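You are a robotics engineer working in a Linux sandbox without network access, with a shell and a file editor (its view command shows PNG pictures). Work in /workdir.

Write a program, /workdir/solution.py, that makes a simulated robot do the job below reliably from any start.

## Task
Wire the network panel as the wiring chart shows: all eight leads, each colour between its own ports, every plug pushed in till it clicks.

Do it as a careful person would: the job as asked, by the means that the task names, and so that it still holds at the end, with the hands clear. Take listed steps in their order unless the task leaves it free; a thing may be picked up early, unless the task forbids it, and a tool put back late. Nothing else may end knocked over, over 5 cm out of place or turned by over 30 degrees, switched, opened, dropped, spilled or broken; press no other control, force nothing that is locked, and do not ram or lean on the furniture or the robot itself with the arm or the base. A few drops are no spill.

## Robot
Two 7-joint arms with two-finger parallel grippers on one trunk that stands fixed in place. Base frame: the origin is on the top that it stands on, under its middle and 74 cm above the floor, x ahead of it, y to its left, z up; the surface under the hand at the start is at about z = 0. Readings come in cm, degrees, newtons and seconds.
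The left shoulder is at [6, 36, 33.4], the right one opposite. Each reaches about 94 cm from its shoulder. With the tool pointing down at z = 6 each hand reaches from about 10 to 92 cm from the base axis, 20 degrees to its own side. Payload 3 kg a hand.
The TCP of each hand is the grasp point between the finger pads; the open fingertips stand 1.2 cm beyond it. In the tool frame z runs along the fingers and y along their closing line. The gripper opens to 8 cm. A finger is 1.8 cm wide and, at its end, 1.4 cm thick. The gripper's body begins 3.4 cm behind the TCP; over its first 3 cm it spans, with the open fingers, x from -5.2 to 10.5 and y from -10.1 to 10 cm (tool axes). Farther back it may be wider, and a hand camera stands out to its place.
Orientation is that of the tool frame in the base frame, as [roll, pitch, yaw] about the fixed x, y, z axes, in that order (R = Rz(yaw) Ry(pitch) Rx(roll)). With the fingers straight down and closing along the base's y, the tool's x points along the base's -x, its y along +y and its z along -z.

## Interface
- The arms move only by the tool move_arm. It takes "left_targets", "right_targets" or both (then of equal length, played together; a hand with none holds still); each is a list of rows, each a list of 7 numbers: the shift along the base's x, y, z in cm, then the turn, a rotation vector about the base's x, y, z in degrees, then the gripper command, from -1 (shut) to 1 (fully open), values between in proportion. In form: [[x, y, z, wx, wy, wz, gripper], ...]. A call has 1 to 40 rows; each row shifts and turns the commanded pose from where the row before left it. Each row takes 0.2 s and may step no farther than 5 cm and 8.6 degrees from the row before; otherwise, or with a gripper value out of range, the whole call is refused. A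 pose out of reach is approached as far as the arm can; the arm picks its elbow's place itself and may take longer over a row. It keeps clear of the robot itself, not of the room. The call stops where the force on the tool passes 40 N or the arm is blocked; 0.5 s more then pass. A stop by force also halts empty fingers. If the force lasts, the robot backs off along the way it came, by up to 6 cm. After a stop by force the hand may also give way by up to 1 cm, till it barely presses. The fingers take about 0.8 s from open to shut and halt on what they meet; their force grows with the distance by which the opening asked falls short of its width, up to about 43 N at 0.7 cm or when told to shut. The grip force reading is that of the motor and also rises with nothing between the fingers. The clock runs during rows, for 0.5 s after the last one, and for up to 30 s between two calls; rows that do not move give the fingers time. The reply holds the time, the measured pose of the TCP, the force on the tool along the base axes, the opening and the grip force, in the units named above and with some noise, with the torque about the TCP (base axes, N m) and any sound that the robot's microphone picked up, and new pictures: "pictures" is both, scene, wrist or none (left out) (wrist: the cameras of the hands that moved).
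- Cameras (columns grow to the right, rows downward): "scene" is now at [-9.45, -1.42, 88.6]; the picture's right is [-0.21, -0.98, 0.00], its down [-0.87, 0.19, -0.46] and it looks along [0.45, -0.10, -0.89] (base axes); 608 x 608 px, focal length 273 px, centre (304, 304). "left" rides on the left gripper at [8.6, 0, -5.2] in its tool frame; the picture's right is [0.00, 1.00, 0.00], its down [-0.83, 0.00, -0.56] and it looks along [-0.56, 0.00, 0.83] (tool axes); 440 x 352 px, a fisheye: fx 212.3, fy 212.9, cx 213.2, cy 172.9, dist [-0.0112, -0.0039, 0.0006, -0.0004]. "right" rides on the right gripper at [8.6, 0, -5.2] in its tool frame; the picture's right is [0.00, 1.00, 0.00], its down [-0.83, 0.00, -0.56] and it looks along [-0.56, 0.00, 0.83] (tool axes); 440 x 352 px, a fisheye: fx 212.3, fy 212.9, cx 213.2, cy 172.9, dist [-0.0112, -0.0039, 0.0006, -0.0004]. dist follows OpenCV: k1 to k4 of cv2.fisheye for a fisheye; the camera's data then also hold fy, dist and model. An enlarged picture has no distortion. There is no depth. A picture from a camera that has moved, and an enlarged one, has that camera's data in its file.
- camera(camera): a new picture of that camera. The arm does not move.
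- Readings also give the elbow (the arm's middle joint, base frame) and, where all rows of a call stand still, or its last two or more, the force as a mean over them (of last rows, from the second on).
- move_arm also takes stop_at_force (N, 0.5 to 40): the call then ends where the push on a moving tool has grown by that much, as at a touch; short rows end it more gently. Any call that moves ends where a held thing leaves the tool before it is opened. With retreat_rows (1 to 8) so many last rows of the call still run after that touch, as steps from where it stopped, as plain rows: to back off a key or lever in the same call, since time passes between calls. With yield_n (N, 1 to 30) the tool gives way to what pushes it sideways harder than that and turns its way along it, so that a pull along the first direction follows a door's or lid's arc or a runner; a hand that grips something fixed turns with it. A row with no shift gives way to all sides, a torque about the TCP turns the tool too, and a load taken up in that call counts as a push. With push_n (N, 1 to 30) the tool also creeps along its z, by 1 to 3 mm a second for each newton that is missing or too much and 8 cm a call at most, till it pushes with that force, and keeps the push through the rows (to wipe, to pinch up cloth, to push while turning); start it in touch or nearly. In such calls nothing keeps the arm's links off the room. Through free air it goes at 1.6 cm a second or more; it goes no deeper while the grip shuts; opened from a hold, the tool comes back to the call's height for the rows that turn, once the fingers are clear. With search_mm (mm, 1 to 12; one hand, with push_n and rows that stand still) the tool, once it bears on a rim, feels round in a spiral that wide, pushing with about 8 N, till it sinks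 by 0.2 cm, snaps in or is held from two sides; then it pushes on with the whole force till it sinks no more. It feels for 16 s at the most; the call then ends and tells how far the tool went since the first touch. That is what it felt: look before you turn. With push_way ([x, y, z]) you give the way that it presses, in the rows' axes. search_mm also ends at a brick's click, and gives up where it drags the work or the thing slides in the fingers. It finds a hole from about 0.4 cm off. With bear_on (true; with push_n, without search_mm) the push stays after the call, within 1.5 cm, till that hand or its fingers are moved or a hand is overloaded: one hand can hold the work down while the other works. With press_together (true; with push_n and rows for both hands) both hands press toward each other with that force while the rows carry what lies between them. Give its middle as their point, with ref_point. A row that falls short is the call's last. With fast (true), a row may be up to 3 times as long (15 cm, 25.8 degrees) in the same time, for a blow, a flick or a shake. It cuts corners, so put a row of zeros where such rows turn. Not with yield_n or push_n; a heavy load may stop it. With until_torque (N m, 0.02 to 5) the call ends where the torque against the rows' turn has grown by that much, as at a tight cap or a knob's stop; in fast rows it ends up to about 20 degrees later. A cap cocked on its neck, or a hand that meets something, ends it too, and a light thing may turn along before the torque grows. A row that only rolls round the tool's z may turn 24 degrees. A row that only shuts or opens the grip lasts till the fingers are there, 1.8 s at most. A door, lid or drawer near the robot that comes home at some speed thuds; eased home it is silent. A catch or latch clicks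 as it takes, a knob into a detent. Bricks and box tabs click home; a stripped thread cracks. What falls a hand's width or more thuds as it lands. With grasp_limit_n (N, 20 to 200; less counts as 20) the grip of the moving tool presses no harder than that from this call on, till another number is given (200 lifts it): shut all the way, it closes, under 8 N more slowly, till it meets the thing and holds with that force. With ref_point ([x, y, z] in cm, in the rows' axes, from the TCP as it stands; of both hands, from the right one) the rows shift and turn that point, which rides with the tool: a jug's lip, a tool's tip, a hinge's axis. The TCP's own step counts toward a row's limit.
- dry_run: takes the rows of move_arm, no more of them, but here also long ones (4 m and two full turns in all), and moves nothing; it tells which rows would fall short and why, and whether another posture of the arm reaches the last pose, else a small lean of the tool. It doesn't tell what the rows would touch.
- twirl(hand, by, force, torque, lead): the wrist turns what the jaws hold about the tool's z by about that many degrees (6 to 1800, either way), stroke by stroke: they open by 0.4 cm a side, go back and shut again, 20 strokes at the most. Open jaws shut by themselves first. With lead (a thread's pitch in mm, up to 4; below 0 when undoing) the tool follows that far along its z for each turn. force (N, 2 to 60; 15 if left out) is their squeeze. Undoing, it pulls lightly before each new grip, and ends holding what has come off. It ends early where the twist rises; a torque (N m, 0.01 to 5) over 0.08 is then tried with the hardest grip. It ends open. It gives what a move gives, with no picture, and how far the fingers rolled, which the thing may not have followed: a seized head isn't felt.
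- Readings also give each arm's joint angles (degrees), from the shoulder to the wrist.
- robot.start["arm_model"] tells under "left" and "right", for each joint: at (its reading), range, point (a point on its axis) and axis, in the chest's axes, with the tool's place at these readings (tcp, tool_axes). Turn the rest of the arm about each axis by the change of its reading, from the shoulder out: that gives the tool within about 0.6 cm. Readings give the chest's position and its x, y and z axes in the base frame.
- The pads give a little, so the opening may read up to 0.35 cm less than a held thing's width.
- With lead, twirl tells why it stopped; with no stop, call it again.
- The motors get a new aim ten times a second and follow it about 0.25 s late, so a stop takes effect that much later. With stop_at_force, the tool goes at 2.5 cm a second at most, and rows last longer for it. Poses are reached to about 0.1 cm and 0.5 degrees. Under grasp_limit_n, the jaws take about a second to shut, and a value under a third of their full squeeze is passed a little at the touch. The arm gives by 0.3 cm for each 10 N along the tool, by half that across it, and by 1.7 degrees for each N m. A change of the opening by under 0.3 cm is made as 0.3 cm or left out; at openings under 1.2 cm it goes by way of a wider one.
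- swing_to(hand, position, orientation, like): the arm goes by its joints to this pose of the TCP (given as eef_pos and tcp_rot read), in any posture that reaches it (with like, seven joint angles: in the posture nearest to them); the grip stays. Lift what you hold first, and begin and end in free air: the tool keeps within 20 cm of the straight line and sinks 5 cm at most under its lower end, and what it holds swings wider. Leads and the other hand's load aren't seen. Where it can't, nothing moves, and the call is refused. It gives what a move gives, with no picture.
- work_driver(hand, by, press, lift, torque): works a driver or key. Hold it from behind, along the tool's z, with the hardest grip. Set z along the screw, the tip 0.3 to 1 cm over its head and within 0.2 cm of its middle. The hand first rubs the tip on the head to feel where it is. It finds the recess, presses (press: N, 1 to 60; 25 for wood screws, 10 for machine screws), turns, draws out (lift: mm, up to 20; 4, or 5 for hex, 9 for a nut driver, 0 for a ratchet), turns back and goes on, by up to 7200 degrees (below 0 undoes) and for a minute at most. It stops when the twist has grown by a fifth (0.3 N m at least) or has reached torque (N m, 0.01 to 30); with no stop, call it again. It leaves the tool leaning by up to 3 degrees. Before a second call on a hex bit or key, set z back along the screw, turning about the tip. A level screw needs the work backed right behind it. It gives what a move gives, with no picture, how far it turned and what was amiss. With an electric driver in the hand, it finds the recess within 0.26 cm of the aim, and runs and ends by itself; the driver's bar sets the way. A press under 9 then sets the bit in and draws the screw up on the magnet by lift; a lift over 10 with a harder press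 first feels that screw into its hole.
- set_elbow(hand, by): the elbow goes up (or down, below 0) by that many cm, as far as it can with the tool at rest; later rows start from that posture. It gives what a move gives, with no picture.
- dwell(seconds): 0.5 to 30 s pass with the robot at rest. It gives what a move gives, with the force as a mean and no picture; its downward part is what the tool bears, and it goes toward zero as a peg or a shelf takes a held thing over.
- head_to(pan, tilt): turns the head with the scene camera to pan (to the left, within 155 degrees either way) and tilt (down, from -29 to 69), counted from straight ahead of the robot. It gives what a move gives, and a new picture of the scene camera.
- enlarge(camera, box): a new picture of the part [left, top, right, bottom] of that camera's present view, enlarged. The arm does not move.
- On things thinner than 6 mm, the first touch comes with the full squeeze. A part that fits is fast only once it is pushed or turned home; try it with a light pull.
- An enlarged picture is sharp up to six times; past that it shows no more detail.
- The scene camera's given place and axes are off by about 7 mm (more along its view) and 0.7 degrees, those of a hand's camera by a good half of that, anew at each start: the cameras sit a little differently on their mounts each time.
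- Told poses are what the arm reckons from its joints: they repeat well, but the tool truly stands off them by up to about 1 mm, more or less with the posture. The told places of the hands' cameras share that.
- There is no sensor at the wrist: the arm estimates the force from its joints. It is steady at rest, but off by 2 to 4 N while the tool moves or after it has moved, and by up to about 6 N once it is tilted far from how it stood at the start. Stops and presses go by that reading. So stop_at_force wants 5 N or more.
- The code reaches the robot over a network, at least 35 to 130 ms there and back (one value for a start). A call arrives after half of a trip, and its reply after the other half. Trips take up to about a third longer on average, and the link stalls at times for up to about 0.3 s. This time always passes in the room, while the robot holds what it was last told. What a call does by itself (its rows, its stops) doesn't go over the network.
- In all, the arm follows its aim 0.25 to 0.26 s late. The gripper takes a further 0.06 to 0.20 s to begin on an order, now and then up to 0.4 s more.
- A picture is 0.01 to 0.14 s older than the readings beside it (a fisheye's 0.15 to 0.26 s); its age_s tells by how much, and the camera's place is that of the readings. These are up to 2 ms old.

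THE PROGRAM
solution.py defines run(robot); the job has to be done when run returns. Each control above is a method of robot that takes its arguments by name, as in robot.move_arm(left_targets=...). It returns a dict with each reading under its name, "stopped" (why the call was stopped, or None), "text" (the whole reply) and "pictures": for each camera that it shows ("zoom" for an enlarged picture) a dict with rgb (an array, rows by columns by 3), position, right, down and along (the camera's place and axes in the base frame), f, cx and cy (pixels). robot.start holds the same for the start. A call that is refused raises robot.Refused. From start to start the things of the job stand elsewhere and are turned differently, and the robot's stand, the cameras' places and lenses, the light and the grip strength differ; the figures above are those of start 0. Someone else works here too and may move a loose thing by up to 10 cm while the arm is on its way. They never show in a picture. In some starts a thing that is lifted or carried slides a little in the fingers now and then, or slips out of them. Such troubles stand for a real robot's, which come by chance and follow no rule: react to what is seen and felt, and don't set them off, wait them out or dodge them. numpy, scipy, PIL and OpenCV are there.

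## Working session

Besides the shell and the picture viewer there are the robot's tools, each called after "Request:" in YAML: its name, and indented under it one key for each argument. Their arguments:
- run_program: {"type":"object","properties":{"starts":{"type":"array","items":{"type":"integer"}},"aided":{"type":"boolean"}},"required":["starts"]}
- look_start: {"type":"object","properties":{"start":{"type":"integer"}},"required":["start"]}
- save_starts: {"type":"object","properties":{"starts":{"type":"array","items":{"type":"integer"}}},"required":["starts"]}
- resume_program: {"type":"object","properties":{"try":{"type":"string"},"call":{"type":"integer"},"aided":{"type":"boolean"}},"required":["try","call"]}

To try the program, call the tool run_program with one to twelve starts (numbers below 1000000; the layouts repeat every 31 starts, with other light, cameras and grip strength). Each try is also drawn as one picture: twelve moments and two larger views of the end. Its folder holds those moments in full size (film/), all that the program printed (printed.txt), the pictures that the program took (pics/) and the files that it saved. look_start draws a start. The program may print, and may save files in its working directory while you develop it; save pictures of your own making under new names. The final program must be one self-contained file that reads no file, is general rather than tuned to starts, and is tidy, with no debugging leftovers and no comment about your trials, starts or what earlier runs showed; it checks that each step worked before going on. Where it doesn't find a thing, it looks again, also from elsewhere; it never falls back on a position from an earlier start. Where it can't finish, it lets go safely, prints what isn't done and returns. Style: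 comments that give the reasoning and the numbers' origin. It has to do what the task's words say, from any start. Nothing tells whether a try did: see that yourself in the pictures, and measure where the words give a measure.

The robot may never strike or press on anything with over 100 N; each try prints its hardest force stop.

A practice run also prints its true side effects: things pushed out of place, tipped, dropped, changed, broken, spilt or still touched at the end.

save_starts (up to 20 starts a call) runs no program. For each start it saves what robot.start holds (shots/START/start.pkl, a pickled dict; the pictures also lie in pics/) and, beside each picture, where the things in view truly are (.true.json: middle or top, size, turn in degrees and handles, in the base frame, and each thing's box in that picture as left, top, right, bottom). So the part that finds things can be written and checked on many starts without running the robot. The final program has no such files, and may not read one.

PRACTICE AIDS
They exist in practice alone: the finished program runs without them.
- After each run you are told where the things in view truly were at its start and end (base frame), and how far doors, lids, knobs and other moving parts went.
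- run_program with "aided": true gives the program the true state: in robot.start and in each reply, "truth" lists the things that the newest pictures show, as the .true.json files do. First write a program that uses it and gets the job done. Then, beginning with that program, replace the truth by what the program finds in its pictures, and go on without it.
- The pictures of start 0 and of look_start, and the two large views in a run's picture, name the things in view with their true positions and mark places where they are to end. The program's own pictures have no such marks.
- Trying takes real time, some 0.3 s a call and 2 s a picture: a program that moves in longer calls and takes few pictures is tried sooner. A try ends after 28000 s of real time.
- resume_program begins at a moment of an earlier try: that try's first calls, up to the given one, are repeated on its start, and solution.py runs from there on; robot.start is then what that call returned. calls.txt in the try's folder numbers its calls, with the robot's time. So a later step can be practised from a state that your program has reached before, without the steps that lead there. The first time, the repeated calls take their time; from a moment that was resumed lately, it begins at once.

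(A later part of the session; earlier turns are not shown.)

```bash
cd /workdir && sed -n 1,360p src/e_job.py
```

```text
# ---------------------------------------------------------------- the hand's shape, and how it holds a plug

# Points on the hand behind its fingers, in the tool frame: the body's edges, the camera, the block opposite.
HAND_POINTS = np.array(
    [(sign * x, y, z) for x, z in ((1.3, -3.4), (2, -4.5), (2.9, -10.5)) for sign in (1, -1) for y in range(-10, 11)]
    + [(x, y, z) for x, z in ((9.15, -4.85), (7.3, -6.1), (10.8, -6.8), (-5.2, -4.4)) for y in (-1.2, 0, 1.2)])
# What a held plug's cord has to pass, as boxes (middle, half sizes): that block, the palm, the body.
HAND_BOXES = np.array([[(-3.6, 0, -6.3), (1.6, 1.6, 1.9)], [(0, 0, -4), (1.4, 10, 0.6)], [(0, 0, -8), (2.3, 10, 3.5)]])

# A plug's frame in the tool frame. At 33 degrees to the fingers the cord misses the palm and the
# camera stays 1 cm above the panel; 2.05 cm behind the front face the fingertips stay 0.5 cm above it.
GRIP_ANGLE = 33
GRIP = Pose(np.zeros(3), turn([0, GRIP_ANGLE, 0])) @ Pose([-0.25, 0, 2.05], np.eye(3))


def backed(pose, distance):
    return pose.shifted(-distance * pose.R[:, 2])


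def raised(pose, height):
    return pose.shifted(max(height - pose.p[2], 0) * UP)


def leaning(pose, lean):
    return Pose(pose.p, tool_frame(heading_of(camera_side(pose)), lean))


def halfway(hand, a, b):
    """A pose between two others that leads the wrist round the way its last joint allows."""
    middle = (a.p + b.p) / 2
    return Pose(middle, tool_frame(bearing(hand, middle) + SIDE[hand] * (wrist_turn(hand, a) + wrist_turn(hand, b)) / 2))


def gripped_width(kind):
    return PLUGS[kind][0][1] - 0.08  # the pads give a little


def is_cord(width):
    return 0.15 < width < 0.65


def crowding(tool, cord):
    """How far the hand would push a cord aside to have 0.2 cm of room."""
    beyond = abs(tool.inward(cord)[:, None] - HAND_BOXES[:, 0]) - HAND_BOXES[:, 1]
    gaps = np.linalg.norm(np.maximum(beyond, 0), axis=2) + np.minimum(beyond.max(2), 0)
    return max(CORD / 2 + 0.2 - gaps.min(), 0)


def plan_grip(hand, kind, seen, cord):
    """How awkward it is to grip a hanging plug (under 1: not at all), and the hand's path to it.

    The block behind the fingers would push the cord, and with it the plug, ahead of it. Rolled by some 16
    degrees and coming in to one side, it passes beside the cord; the pads then right the plug."""
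    z = seen.R[:, 2]
    y = unit(np.cross(z, [0, SIDE[hand], 0]))
    if kind != "power":  # a round plug has no twist; a flat one is the same after half a turn
        across = seen.R[:, 0 if kind == "lan across" else 1]
        y = across if across @ y > 0 else -across
    plug = Pose(seen.p, np.column_stack([np.cross(y, z), y, z]))
    pivot = Pose([0, 0, -1.75], np.eye(3))  # the pads' middle; the plug gives way to them by a millimetre or two
    outward, plans = unit(np.cross(UP, y)), []
    for roll in range(-20, 21, 4):
        tool = plug @ pivot.nudged([-0.1, 0, 0.15, roll, 0, 0]) @ pivot.inverse() @ GRIP.inverse()
        # Turned, leaning or rolled much farther than this, the arm meets the other one or the table.
        excess = [abs(wrap(heading_of(outward) - 90 * SIDE[hand])) - 15,
                  abs(np.degrees(np.arcsin(-tool.R[:, 2] @ outward)) - 42) - 22,
                  abs(np.degrees(np.arcsin(tool.R[2, 1]))) - 25]
        cost = (np.maximum(excess, 0) ** 2).sum() / 12 ** 2 + (roll / 28) ** 2 + 0.5 * crowding(tool, cord) ** 2
        for entry in (-2.2, 0, 2.2):
            aside = tool.shifted(entry * y)
            ahead = max(crowding(aside.shifted(short * outward), cord) for short in (0, 1.5, 3))
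            plans.append((cost + 2 * ahead + 0.02 * abs(entry), [aside.shifted(6 * outward), aside, tool]))
    return min(plans, key=lambda plan: plan[0])


class Hold:
    """What a hand holds: a plug of some kind, or with none the cord."""

    def __init__(self, kind, width, grip=None, level=GRIP_ANGLE - 90):
        self.kind, self.width = kind, width
        self.grip = grip  # the plug's frame in the tool frame; None for one that was picked off the table
        self.level = level  # the hand's lean at which the plug lies level
        self.fit_to_plug = grip is not None


# ---------------------------------------------------------------- the job

# The chart, in the order of work. At a front port the hand's camera comes down on
# the rear port behind it, so each front port is filled before the one behind.
CHART = [("white", "THERMOSTAT USB", "ROUTER USB"), ("green", "ROUTER LAN 2", "LOCK HUB LAN"),
         ("yellow", "MODEM LAN", "ROUTER WAN"), ("blue", "ROUTER LAN 1", "DOORBELL LAN"),
         ("black", "SUPPLY B", "ROUTER POWER"), ("black", "SUPPLY C", "LOCK HUB POWER"),
         ("black", "SUPPLY A", "MODEM POWER"), ("black", "SUPPLY D", "DOORBELL POWER")]

PARK = {h: Pose([46, 52 * SIDE[h], 32], tool_frame(90 * SIDE[h])) for h in HANDS}  # out of the scene camera's way
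TRAVEL = 30  # above this height the fingers clear the chart, whose top is at 26.5
OVER_CORDS = 10  # a tip that high over the panel clears the arches of the leads that are plugged in
CARRY = 42  # and so does a lead that hangs from this height
# The height at which a plug hangs for each hand to take it. The stage lies
# close before the left shoulder: that arm has room well below it or well above it.
HANG = {"left": 6, "right": 16}
# From where each hand looks at that plug: its swing round the stage and its lean.
STATIONS = {"left": ((10, 20), (-40, 20), (-30, 42)), "right": ((-40, 22), (40, 22), (25, 42))}
MOST_TROUBLES, MOST_ROUNDS = 10, 3  # for each lead
MOST_SECONDS = 5000  # six times what the job takes


class Trouble(Exception):
    """A step did not work; what to do next follows from what the hands still hold."""


class Wiring:
    """Wires one lead after the other.

    A plug lying on the table can only be gripped from above, which is of no use for plugging
    it in. So one hand lifts the lead, the other takes the plug that then hangs down, and the
    first lets go and takes its own plug as that hangs in turn. Each then plugs in its end."""

    def __init__(self, robot):
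        self.rig = Rig(robot)
        self.random = np.random.default_rng(0)  # so that no try merely repeats one that failed
        self.panel = {}  # the panel's frame as each hand measures it
        self.holds, self.seated, self.pops = {}, set(), 0

    def go(self, paths, step=4.5, gently=False):
        if not self.rig.move(paths, step, gently):
            raise Trouble(self.rig.reply["stopped"] or "a hand fell short of its aim")

    def park(self, hands):
        """Backs empty hands off whatever they were at and takes them out of the way."""
        rig, paths = self.rig, {}
        for hand in hands:
            if not rig.is_at(hand, PARK[hand]):
                clear = backed(rig.pose(hand), 9 if rig.pose(hand).p[2] < TRAVEL else 0)
                above = raised(clear, TRAVEL)
                paths[hand] = [clear, above, halfway(hand, above, PARK[hand]), PARK[hand]]
        if paths and not rig.move(paths):
            for hand in paths:  # a swing has to begin in free air
                rig.move({hand: [raised(rig.pose(hand), TRAVEL)]})
        for hand in hands:
            if rig.is_contorted(hand) or not rig.is_at(hand, PARK[hand]):
                rig.swing(hand, PARK[hand])

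    # ------------------------------------------------------------ getting to know the place

    def survey(self):
        """Finds panel and chart, and calibrates the three cameras on the panel's ports."""
        rig = self.rig
        self.park(HANDS)
        for _ in range(3):
            rough = find_panel(rig.look("scene", [35, 0, 0], 55))
            if rough is None:
                continue
            close = self.look_at_panel(rough)
            _, seen, agreeing = adjust([close], rough)
            if agreeing >= 8 and all(self.calibrate(hand, seen) for hand in HANDS):
                break
        else:
            raise Trouble("the panel was not found")
        panel = self.panel["left"]
        rig.gains["scene"] = rig.gains["scene"] * colour_gains([close], seen)
        error = close.told.inverse() @ panel @ seen.inverse() @ close.camera
        rig.camera_error["scene"] = np.append(error.p, turn_between(np.eye(3), error.R))
        self.table, self.bare = panel.p[2] - TOP, (self.look_at_panel(panel), panel)
        self.panel_offsets = {hand: panel.inverse() @ self.panel[hand] for hand in HANDS}
        self.chart = self.look_for_chart()
        if self.chart is None:
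            raise Trouble("the chart was not found")

    def calibrate(self, hand, rough):
        rig, s, views = self.rig, SIDE[hand], []
        # Headings and leans far apart tell the camera's error from the panel's place.
        for heading, lean, u, v, distance in [(150, -15, 8, 0, 25), (90, -5, 6, 8, 22), (0, 15, 6, 9, 21),
                                              (0, -22, 6, 0, 26), (0, 15, 6, -9, 21)]:
            point = rough.outward([u, s * v, 0])
            rig.move({hand: [rig.aimed_at(hand, point, distance, rough.R @ tool_frame(s * heading, lean))]})
            views.append(rig.look(hand, point, 13))
        self.park([hand])
        error, panel, agreeing = adjust(views, rough)
        if agreeing < 25:  # the five views show about 55
            return False
        rig.camera_error[hand], self.panel[hand] = error, panel
        rig.gains[hand] = rig.gains[hand] * colour_gains(views, panel)
        return True

    def look_at_panel(self, panel):
        return self.rig.look("scene", panel.outward([5, 0, 0]), 25)

    def look_for_chart(self):
        return find_chart(self.rig.look("scene", self.panel["left"].outward([22, 0, -TOP]), 38), self.panel["left"])

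    def follow_panel(self):
        """Keeps track of the panel, which lies loose; returns the view that shows it, or None."""
        view = self.look_at_panel(self.panel["left"])
        now = refind_panel(view, self.panel["left"], *self.bare)
        rough = None if now else find_panel(self.rig.look("scene", [35, 0, 0], 55))
        if rough:
            rough.p[2] = self.table + TOP
            view = self.look_at_panel(rough)
            now = refind_panel(view, rough, *self.bare)
        if now:
            self.panel = {hand: now @ self.panel_offsets[hand] for hand in HANDS}
            return view
        return None

    def inspect(self):
        """Checks that no plug has been pulled out again, which the microphone hears as a pop."""
        self.park(HANDS)
        view, popped = self.follow_panel(), self.rig.heard("pop") > self.pops
        self.chart, self.pops = self.look_for_chart() or self.chart, self.rig.heard("pop")
        for name in sorted(self.seated) if view else ():
            if emptiness(view, self.panel["left"], *self.bare, name) > (0.55 if popped else 0.85):
                print(f"the plug has come out of {name}")
                self.seated.remove(name)

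    def ground(self, points, margin):
        """The height of the table, panel, plugged-in plugs or chart under these points, or within `margin` of them."""
        u, v, _ = np.moveaxis(self.panel["left"].inward(points), -1, 0)
        height = np.where((abs(u - 4.5) < 10 + margin) & (abs(v) < 19 + margin), TOP, 0)
        for name in self.seated:
            near = np.hypot(u - PORTS[name][0], v - PORTS[name][1]) < 0.75 + margin
            height = np.where(near, TOP + BODY_LENGTH + BOOT_LENGTH, height)
        behind, across, _ = np.moveaxis(self.chart.inward(points), -1, 0)
        sheet = (behind + margin) * np.tan(np.radians(CHART_SLOPE))
        return np.maximum(height, np.where(abs(across) < CHART_HALF_WIDTH + margin, sheet, 0))

    def is_clear(self, tool, margin):
        points = tool.outward(HAND_POINTS)
        return (points[:, 2] > self.ground(points, margin) + 0.3).all()

    # ------------------------------------------------------------ picking a lead off the table

    def spots(self, view, kind, middle, half, per_cm):
        """Plugs of the lead's colour (with no kind: stretches of its cord) on the free table around a point."""
        frame = Pose([*middle[:2], self.table + (0.6 if kind else 0.25)], np.eye(3))
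        grid = level_grid(frame, (-half - 3, half + 3), (-half - 3, half + 3), per_cm)
        # A place counts where neither it nor the line of sight to it meets the panel or the chart.
        toward = (view.camera.p - grid) / (view.camera.p[2] - grid[..., 2:])
        free = np.all([self.ground(grid + height * toward, 0.5) <= height for height in (0, 2.5, 6, 12, 24)], axis=0)
        inner = (abs(grid - frame.p).max(2) < half) & (abs(grid[..., 1] - self.bare[1].p[1]) < 58)  # the table is 130 wide
        return lying_spots(view, self.colour, kind, grid, free & inner & view.holds(view.project(grid), 25))

    def from_above(self, spot, kind, lean):
        """The hand's pose that grips at a spot. Beside a plug the fingertips stay over any cord that lies there."""
        a = np.radians(abs(lean))
        gap = 0.45 if kind and not lean else 0.2
        return Pose([*spot.p[:2], self.table + gap + 1.2 * np.cos(a) + 0.9 * np.sin(a)], tool_frame(heading_of(spot.R[:, 0]), lean))

    def approach(self, hand, tool):
        above = raised(leaning(tool, 0), TRAVEL)
        return [halfway(hand, self.rig.aim[hand], above), above, raised(tool, 10)]

    def way_to(self, spot, kind):
        """A hand that can grip at this spot, and its lean there; or None."""
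        if any(np.linalg.norm(spot.p[:2] - place) < 1.5 for place in self.failed):
            return None
        for hand in sorted(HANDS, key=lambda h: -SIDE[h] * (spot.p[1] - self.panel[h].p[1])):
            for lean in (0, -25, 25):  # upright, the hand reaches neither near its shoulder nor near the chart
                tool = self.from_above(spot, kind, lean)
                if (-15 < wrist_turn(hand, tool) < 285 and self.is_clear(tool, 1.0)
                        and self.rig.reaches({hand: self.approach(hand, tool) + [tool]})):
                    return hand, lean
        return None

    def grip_lying(self, spot, kind, hand, lean):
        """Looks again from close by, where a lead that was moved meanwhile is missed, and grips."""
        rig = self.rig
        self.failed.append(spot.p[:2])  # until it has worked
        rig.opening[hand] = gripped_width(kind) + 1.2 if kind else 1.8
        self.go({hand: self.approach(hand, self.from_above(spot, kind, lean))})
        view, period = rig.look(hand, spot.p, 7), 360 if kind else 180

        def turned(other):
            return wrap(heading_of(other.R[:, 0]) - heading_of(spot.R[:, 0]), period)
        found = [(score - 0.05 * np.linalg.norm(other.p - spot.p), other)
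                 for score, _, other in self.spots(view, kind, spot.p, 3.5, 10) if score > 0.5 and abs(turned(other)) < 50]
        if not found:
            raise Trouble("it does not lie where it seemed to")
        closer = max(found, key=lambda f: f[0])[1]
        tool = self.from_above(Pose(closer.p, about_z(turned(closer)) @ spot.R), kind, lean)
        if not self.is_clear(tool, 0.5):
            raise Trouble("there is no room to grip it")
        self.go({hand: [raised(tool, 9), raised(tool, 4.2)]})
        rig.move({hand: [tool]}, step=1.5, stop_at_force=10)
        if rig.pose(hand).p[2] > tool.p[2] + 1.3:  # any less, and the lead may lie as high, on another
            raise Trouble("the fingers came down on something")
        width = rig.grip(hand, 0)
        held = kind and min((k for k in PLUGS if k.startswith(kind)), key=lambda k: abs(gripped_width(k) - width))
        if not (abs(gripped_width(held) - width) < 0.2 if kind else is_cord(width)):
            raise Trouble(f"the fingers closed to {width} cm")
        self.holds[hand] = Hold(held, width, level=lean)
        self.failed.clear()

    def pick(self):
        """Grips a plug of the lead or, where none can be gripped, its cord."""
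        rig, kind, panel = self.rig, KIND[self.colour], self.panel["left"]
        self.park(HANDS)
        middles = [np.array([40, panel.p[1] + 35 * side, 0]) for side in (1, -1)]
        views = [(rig.look("scene", middle, 29), middle) for middle in middles]
        plugs = [found for view, middle in views for found in self.spots(view, kind, middle, 30, 6)]
        least = max([0.5] + [0.7 * score for score, _, _ in plugs])

        def plug_merit(found):
            # By preference a plug with room beside it; the far one, from which the lead peels
            # off toward the robot; and one on the left, which clears the ground under the stage.
            score, crowded, spot = found
            return score - 0.6 * crowded + 0.008 * spot.p[0] + 0.003 * spot.p[1]
        plugs = [spot for score, _, spot in sorted(plugs, key=plug_merit, reverse=True) if score >= least]
        for spot in plugs:
            way = self.way_to(spot, kind)
            if way:
                return self.grip_lying(spot, kind, *way)

        def cord_merit(found):  # a clear stretch close to a plug is surest to belong to the loose lead
            score, crowded, spot = found
            return score - crowded - 0.03 * min([15] + [abs(np.linalg.norm(spot.p - plug.p) - 7) for plug in plugs])
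        cords = [found for view, middle in views for found in self.spots(view, None, middle, 30, 6)]
        for _, _, spot in sorted(cords, key=cord_merit, reverse=True)[:12]:
            for either_way in (spot, spot.nudged([0, 0, 0, 0, 0, 180])):
                way = self.way_to(either_way, None)
                if way:
                    return self.grip_lying(either_way, None, *way)
        self.failed.clear()
        raise Trouble("no part of the lead lies where it can be gripped")

    def lift(self, hand):
        """Lifts the lead till it hangs free."""
        rig, hold = self.rig, self.holds[hand]
        now = rig.pose(hand)
        top = raised(leaning(now, 12 if hold.grip or now.p[2] > 8 else 0), CARRY)
        paths = [[raised(now, 8), raised(now, 20), top]]
        if hold.grip is None and now.p[2] < 8:
            # With the plug's tip turned up, a lead that lies across this one slides off it.
            # Drawn back as it rises, it peels off the table instead of dragging over the others.
            tipped = leaning(now, max(hold.level - 35, -35))
            paths = [[raised(now, 5), raised(pose, 13).shifted(2 * back), raised(pose, 30).shifted(6 * back), top.shifted(8 * back)]
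                     for back in (-camera_side(now) * (hold.kind is not None), 0) for pose in (tipped, now)] + paths
        path = next((path for path in paths if rig.reaches({hand: path})), paths[-1])
        if not rig.move({hand: path}, gently=True) and rig.reply["stopped"]:
            raise Trouble(rig.reply["stopped"])
        if rig.is_contorted(hand) or not rig.is_at(hand, path[-1]):
            rig.swing(hand, raised(PARK[hand], CARRY))

    def lay_out(self, hand):
        """Lays the held lead down beside the panel, moving ahead as it sinks so that the cord trails behind."""
        rig, s = self.rig, SIDE[hand]
        R = tool_frame(10 * s, max(self.holds[hand].level, -45))
        places = [Pose([x, self.panel[hand].p[1] + s * v, self.table + 3.2], R) for x in (54, 47) for v in (28, 32, 36, 40)]
        end = self.random.choice([place for place in places if self.is_clear(place, 2)] or places[-1:])
        start = Pose([36, end.p[1], TRAVEL], tool_frame(10 * s))
        self.lift(hand)
        self.go({hand: [halfway(hand, rig.aim[hand], raised(start, CARRY)), raised(start, 36), start]}, gently=True)
        self.go({hand: [end]}, step=2.5)
        del self.holds[hand]
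        rig.grip(hand, 3)

    # ------------------------------------------------------------ changing hands
```

```bash
cd /workdir && sed -n 361,700p src/e_job.py
```

```text
    def set_stage(self, jitter):
        """Leads change hands left of the panel, where one that falls lands on the table; the right arm reaches y = 31."""
        corner = self.chart.outward([0, CHART_HALF_WIDTH, 0])
        self.stage = np.array([min(45, corner[0] + 1), min(self.panel["left"].p[1] + 35, 31), self.table])
        self.stage += jitter * self.random.uniform([-3, -2, 0], [0.5, 1, 2.5])

    def staged(self, hand, outward, height, lean, swing=0):
        """A pose at the stage, that far out on the hand's own side, with its camera facing outward."""
        heading = 90 * SIDE[hand] + swing
        return Pose(self.stage + about_z(heading) @ [outward, 0, height], tool_frame(heading, lean))

    def dangling(self, hand, twist=0):
        """The pose from which the lead's free plug hangs over the stage, twisted by that much.

        The cord arches out of the held plug and hangs 5 to 7 cm beside it. Half of the twist comes from swinging
        round the stage and half from spinning the held plug, which keeps the hand out of the other's way."""
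        hold = self.holds[hand]
        outward, drop, lean = (5.2, 20.8, -8) if hold.grip else (6.5, 24, max(15 + hold.level, 0))
        held_axis = turn([0, 90 + hold.level, 0])[:, 2]
        return self.staged(hand, outward, HANG[OTHER[hand]] + drop, lean, twist / 2).nudged([0, 0, 0, *held_axis * twist / 2])

    def twisting(self, hand, before, after):
        return [self.dangling(hand, twist) for twist in np.linspace(before, after, 2 + abs(after - before) // 30)]

    def dangle(self, holder, twist):
        """Lets the lead hang over the stage, and brings the other hand near."""
        rig, hand = self.rig, OTHER[holder]
        paths = {holder: self.twisting(holder, 0, twist)}
        rig.opening[hand] = 8
        if np.linalg.norm((rig.pose(hand).p - self.stage)[:2]) > 16:
            ready = self.staged(hand, 17, 30, 15)
            paths[hand] = [halfway(hand, rig.aim[hand], ready), ready]
            if not rig.is_at(holder, paths[holder][0], 15, 80) or rig.is_contorted(holder):
                self.lift(holder)
                high = leaning(paths[holder][0], 12).shifted((17 - HANG[hand]) * UP)
                paths[holder][:0] = [halfway(holder, rig.aim[holder], high), high]
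        self.go(paths, gently=True)

    def see_hanging(self, hand):
        """The frame of the plug that hangs over the stage, and the course of its cord."""
        rig, kind = self.rig, KIND[self.colour]
        middle, last = self.stage + (HANG[hand] + 3) * UP, None
        for again in range(3):
            rig.call("dwell", seconds=2)  # the views agree only once the plug has stopped swinging
            sights = []
            for swing, lean in STATIONS[hand]:
                R = tool_frame(90 * SIDE[hand] + swing + again * self.random.uniform(-3, 3), lean)
                station = rig.aimed_at(hand, self.stage + (HANG[hand] + 5) * UP, 24, R)  # any closer, the hand meets the cord
                rig.move({hand: [station]})
                sights.append(Sight(rig.look(hand, middle + 2 * UP, 10), self.colour, kind))
            located, score = locate_plug(sights, middle, (7, 7, 6))
            fits = [fit_plug(sights, located.nudged([0, 0, 0, 0, 0, twist]), [1, 1, 1, 15, 15, 30])
                    for twist in ((0,) if kind == "power" else range(0, 180, 30))]
            plug, quality = max(fits, key=lambda fit: fit[1])
            # A plug at rest fits to 0.6 or more, a swinging one to about 0.35; against a poor background it fits less.
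            steady = last is not None and np.linalg.norm(plug.p - last.p) < 0.25
            if score > 0.35 and quality > (0.3 if steady else 0.52):
                return plug, trace_cord(sights, plug)
            middle, last = (located.p + 2 * UP if score > 0.35 else middle + 4 * UP), plug
        raise Trouble("no plug was seen hanging still")

    def best_twist(self, hand, plug, cord, twist):
        """The twist of the lead at which its plug is best to be gripped; a change has to be worth another look."""
        def cost(other):
            turned = Pose(cord[-1], about_z(other - twist)) @ Pose(-cord[-1], np.eye(3))
            awkward, _ = plan_grip(hand, self.seats[hand][0], turned @ plug, turned.outward(cord))
            return awkward + 0.6 * (other != twist) + abs(other - twist) / 200 + abs(other) / 300
        for other in sorted(range(-100, 101, 10), key=cost):
            if other == twist or self.rig.reaches({OTHER[hand]: self.twisting(OTHER[hand], twist, other)}):
                return other

    def take_hanging(self, hand):
        """Lets the other hand dangle the lead over the stage, and grips the plug that hangs down."""
        rig, holder, kind = self.rig, OTHER[hand], self.seats[hand][0]
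        # The two plugs of a lead at rest face the same way.
        twist = 90 * SIDE[holder] * ((self.holds[holder].kind == "lan across") != (kind == "lan across"))
        self.dangle(holder, twist)
        plug, cord = self.see_hanging(hand)
        for _ in range(2):
            before, twist = twist, self.best_twist(hand, plug, cord, twist)
            if twist == before:
                break
            self.go({holder: self.twisting(holder, before, twist)}, step=2, gently=True)
            plug, cord = self.see_hanging(hand)
        _, path = plan_grip(hand, kind, plug, cord)
        rise = HANG[hand] - 3 - path[-1].outward(HAND_POINTS)[:, 2].min()
        if rise > 0.3:  # at a tilted plug the hand reaches far below it
            self.go({holder: [rig.aim[holder].shifted(rise * UP)] * 8}, step=1, gently=True)
            path = [pose.shifted(rise * UP) for pose in path]
        self.go({hand: path[:1]})
        self.go({hand: path[1:] + path[-1:]}, step=1.7)
        width = rig.grip(hand, 0)
        if abs(width - gripped_width(kind)) > 0.12:
            rig.grip(hand, 8)
            self.go({hand: path[1::-1]}, step=3)
            raise Trouble(f"the fingers closed to {width} cm")
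        self.holds[hand] = Hold(kind, width, GRIP)
        self.go({hand: [path[-1].shifted(2 * UP), self.staged(hand, 7, 26, 20)],
                 holder: [rig.aim[holder].shifted([0, SIDE[holder], -2]), self.staged(holder, 7, 26, 20)]})
        self.check_grip(hand, 0.68)

    def check_grip(self, hand, least):
        """Measures how the plug sits in the fingers, where it may have slid; returns how well it was seen."""
        hold, tool = self.holds[hand], self.rig.pose(hand)
        view = self.rig.look(hand, (tool @ GRIP).outward([0, 0, -1.1]), 3.4)
        plug, quality = fit_held(view, hold.kind, tool @ GRIP)  # about 0.8; under 0.65 where the plug has swivelled
        hold.grip = tool.inverse() @ plug
        off_axis, _, behind = hold.grip.inward([0, 0, 0])
        # The fingertips, 1.5 cm below the TCP, must stay over the panel till the plug is home.
        # Held by its very end or edge, a plug swivels in the fingers under the push.
        if quality < least or not 1.6 < -behind < 2.85 or not -0.4 < off_axis < (0.75 if hold.kind == "power" else 0.95):
            hold.fit_to_plug = False
            raise Trouble("the plug sits badly in the fingers")
        return quality

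    def hand_over(self, hand):
        """Leaves the lead to the other hand, letting go where the plug has hardly any way to fall."""
        rig, holder = self.rig, OTHER[hand]
        self.go({hand: [raised(rig.pose(hand), 24), self.staged(hand, 7, 26, 20), self.staged(hand, 4, HANG[hand] + 4, 40)],
                 holder: [raised(rig.pose(holder), 24), self.staged(holder, 7, 26, 20), self.dangling(holder)]})
        del self.holds[hand]
        rig.grip(hand, 8)
        self.go({hand: [self.staged(hand, 13, HANG[hand] + 8, 35)]})

    # ------------------------------------------------------------ plugging in

    def choose_seat(self, hand, port):
        """How the hand is to hold its plug, and its heading at the port. Close to the chart it turns outward."""
        kind, s = PORTS[port][2], SIDE[hand]
        ways = {"usb": [(kind, 0)], "lan": [(kind, 0), ("lan across", 90 * s)], "power": [(kind, 0), (kind, 55 * s)]}
        ways, frame = ways[kind][:2 if PORTS[port][0] else 1], port_frame(self.panel[hand], port)
        return next((way for way in ways if self.is_clear(frame @ Pose(np.zeros(3), tool_frame(way[1])) @ GRIP.inverse(), 1.0)), ways[-1])

    def seat(self, hand):
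        """The frame of the hand's plug when it is home."""
        return port_frame(self.panel[hand], self.ports[hand]) @ Pose(np.zeros(3), tool_frame(self.seats[hand][1]))

    def over_port(self, hand, height, tilt=0):
        """The hand's pose that has its plug's tip that high over the port, tilted about the tip."""
        hold = self.holds[hand]
        tip = Pose([0, 0, PLUGS[hold.kind][1][2]], np.eye(3))
        return self.seat(hand).nudged([0, 0, -height, 0, tilt, 0]) @ tip.inverse() @ hold.grip.inverse()

    def depth(self, hand):
        return self.over_port(hand, 0).p[2] - self.rig.pose(hand).p[2]

    def escorted(self, hand, path, before):
        """Both hands' paths, as one goes to its port and the other, with the lead's other end, waits 15 cm off.

        `before` gives the waiting hand's earlier poses from its last. The cord's 26 cm allow it to stay over the arches."""
        other, panel, port = OTHER[hand], self.panel[hand], self.seat(hand).p
        for u, v, heading in ((0, 15, 90), (6, 14.5, 90), (0, 16, 45), (6, 15, 45)):
            wait = Pose(port + panel.R @ [u, v * SIDE[other], OVER_CORDS + 3], panel.R @ tool_frame(heading * SIDE[other], 20))
            paths = {hand: path, other: before(wait) + [wait]}
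            if self.rig.reaches(paths):
                break
        return paths

    def carry_to_port(self, hand):
        hover = self.over_port(hand, 4)
        high = Pose(hover.p + 13 * UP, tool_frame(90 * SIDE[hand], 20))
        self.go(self.escorted(hand, [high, self.over_port(hand, OVER_CORDS + 1), hover],
                              lambda wait: [wait.shifted(7 * UP), wait.shifted(2 * UP)]))

    def aim_at_port(self, hand):
        """Corrects the panel's frame by where the hand's camera sees the port: a pull on a lead can shift the panel."""
        panel, port = self.panel[hand], self.seat(hand).p
        view = self.rig.look(hand, port, 3.5)
        pixel = find_port(view, panel, self.ports[hand], 1.0)
        if pixel is not None:
            ray = view.ray(pixel)
            self.panel[hand] = panel.shifted(view.camera.p + ray * (port[2] - view.camera.p[2]) / ray[2] - port)
        elif self.follow_panel() and np.linalg.norm(self.seat(hand).p - port) > 0.5:
            raise Trouble("the panel has moved")

    def plug_in(self, hand):
        rig, length = self.rig, PLUGS[self.holds[hand].kind][1][2]
        quality, depths = 0, {}
        # A plug jams when it leans by over 2 degrees, and its lean in the fingers is what the camera sees least
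        # well. The closer the tilt that is tried comes to the right one, the deeper the plug gets.
        for _ in range(6):
            deepest = max(depths, key=depths.get, default=0)
            tilt = min((t for t in range(-9, 10, 3) if t not in depths), key=lambda t: (abs(t - deepest), abs(t)))
            quality = self.check_grip(hand, max(quality - 0.12, 0.66))
            self.aim_at_port(hand)
            self.go({hand: [self.over_port(hand, 1.2, tilt), self.over_port(hand, 0.25, tilt)]}, step=1.5)
            snaps = rig.heard("snap")
            rig.press(hand, -UP, 20, 8, yield_n=3)  # yielding, the tip follows the port's chamfer
            if rig.heard("snap") == snaps and self.depth(hand) < 0.4:
                rig.press(hand, -UP, 20, 4, search_mm=4)
            if rig.heard("snap") == snaps and self.depth(hand) > 0.2:
                rig.press(hand, -UP, 28, 8, yield_n=3)
            depths[tilt] = self.depth(hand)
            if rig.heard("snap") > snaps and depths[tilt] > length - 0.5:
                self.seated.add(self.ports[hand])
                return self.let_go(hand)
            self.go({hand: [rig.pose(hand).shifted(2 * UP), self.over_port(hand, 4)]}, step=1.2)
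        self.holds[hand].fit_to_plug = False
        raise Trouble(f"the plug did not click into {self.ports[hand]}")

    def let_go(self, hand):
        self.rig.grip(hand, self.holds.pop(hand).width + 0.7)  # the next plug may stand 3.4 cm away
        self.park([hand])

    def unplug(self, hand):
        """Takes the plugged-in end out again, so that the lead can hang and its other end be gripped anew."""
        rig, other, kind = self.rig, OTHER[hand], self.seats[hand][0]
        tool = self.seat(hand) @ GRIP.inverse()
        self.park([h for h in HANDS if h not in self.holds])
        rig.opening[hand] = gripped_width(kind) + 0.9
        above = raised(backed(tool, 9), TRAVEL)
        path = [PARK[hand], halfway(hand, PARK[hand], above), above, backed(tool, 9), backed(tool, 3)]
        up = raised(rig.pose(other), TOP + OVER_CORDS + 3)
        self.go(self.escorted(hand, path, lambda wait: [up]) if other in self.holds else {hand: path})
        self.go({hand: [tool]}, step=1)
        width = rig.grip(hand, 0)
        self.seated.discard(self.ports[hand])
        if abs(width - gripped_width(kind)) > 0.2:
            raise Trouble(f"there is no plug in {self.ports[hand]}")
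        self.holds[hand], self.pops = Hold(kind, width, GRIP), self.pops + 1
        self.go({hand: [tool.shifted(3 * UP)]}, step=0.7)

    # ------------------------------------------------------------ one lead, and all

    def next_step(self):
        to_plug = [hand for hand in HANDS if self.ports[hand] not in self.seated]
        unfit = [hand for hand, hold in self.holds.items() if not hold.fit_to_plug]
        if len(to_plug) == 1:
            hand = to_plug[0]
            if hand in self.holds and hand not in unfit:
                high = self.over_port(hand, OVER_CORDS)
                self.go({hand: [raised(self.rig.pose(hand), high.p[2]), high, self.over_port(hand, 4)]}, step=3)
                self.plug_in(hand)
            else:
                self.unplug(OTHER[hand])
        elif len(self.holds) == 2 and unfit:
            self.hand_over(min(unfit, key=lambda h: self.holds[h].kind is not None))
        elif len(self.holds) == 2:
            # Front ports come first, and of two in a row the outer: there the arm has least room to wait.
            hand = min(HANDS, key=lambda h: (PORTS[self.ports[h]][0], -abs(PORTS[self.ports[h]][1])))
            self.carry_to_port(hand)
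            self.plug_in(hand)
        elif self.holds:
            (holder, hold), = self.holds.items()
            if hold.kind:
                self.take_hanging(OTHER[holder])
            else:
                self.lay_out(holder)
        else:
            self.pick()

    def recover(self, trouble):
        """After trouble: notes what has slipped out of the fingers, and clears away the hands that hold nothing."""
        rig = self.rig
        print(f"{self.colour} lead: {trouble}")
        rig.call("dwell", seconds=0.8)  # for the fingers to shut
        for hand, hold in list(self.holds.items()):
            if is_cord(rig.width(hand)):
                self.holds[hand] = Hold(None, rig.width(hand), level=0)
            elif abs(rig.width(hand) - hold.width) > 0.35:
                del self.holds[hand]
        empty = [hand for hand in HANDS if hand not in self.holds]
        for hand in empty:
            if rig.opening[hand] == 0:
                rig.grip(hand, rig.width(hand) + 1.3)
        self.park(empty)
        self.follow_panel()
        self.set_stage(jitter=1)

    def put_down(self):
        """Empties the hands without letting the lead fall."""
        if self.seated.intersection(self.ports.values()):
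            for hand in list(self.holds):
                self.let_go(hand)
        if len(self.holds) == 2:
            self.hand_over(min(HANDS, key=lambda h: self.holds[h].fit_to_plug))
        for hand in list(self.holds):
            self.park([OTHER[hand]])
            self.lay_out(hand)

    def give_up(self):
        """Empties the hands in any case: if the lead cannot be laid out, it is lowered where it is."""
        try:
            self.put_down()
        except Trouble as trouble:
            self.recover(trouble)
        if self.holds:
            poses = {hand: self.rig.pose(hand) for hand in self.holds}
            drop = min(pose.p[2] - 5 - self.ground(pose.p, 10) for pose in poses.values())
            self.rig.move({hand: [pose.shifted(-max(drop, 0) * UP)] for hand, pose in poses.items()}, stop_at_force=10)
        for hand in list(self.holds):
            self.let_go(hand)

    def has_time(self):
        return self.rig.reply["clock"] < MOST_SECONDS

    def wire(self, colour, *ports):
        """Plugs in both ends of a lead, or gives up; the hands end empty."""
        self.colour, self.failed = colour, []
        self.ports = dict(zip(HANDS, sorted(ports, key=lambda name: -PORTS[name][1])))
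        self.seats = {hand: self.choose_seat(hand, self.ports[hand]) for hand in HANDS}
        self.set_stage(jitter=0)
        troubles = in_a_row = 0
        while not self.seated.issuperset(ports) and troubles < MOST_TROUBLES and self.has_time():
            try:
                if self.holds and in_a_row >= 3:  # better begun afresh
                    self.put_down()
                else:
                    self.next_step()
                in_a_row = 0
            except Trouble as trouble:
                troubles, in_a_row = troubles + 1, in_a_row + 1
                self.recover(trouble)
        self.give_up()

    def wire_all(self):
        rounds = dict.fromkeys(CHART, 0)
        while self.has_time():
            to_do = [lead for lead in CHART if not self.seated.issuperset(lead[1:]) and rounds[lead] < MOST_ROUNDS]
            if not to_do:
                break
            rounds[to_do[0]] += 1
            self.wire(*to_do[0])
            self.inspect()


def run(robot):
    job = Wiring(robot)
    try:
        job.survey()
        job.wire_all()
    except Trouble as trouble:
        print(trouble)
    missing = [name for name in PORTS if name not in job.seated]
    print("not plugged in: " + ", ".join(missing) if missing else "all eight leads are plugged in")
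```

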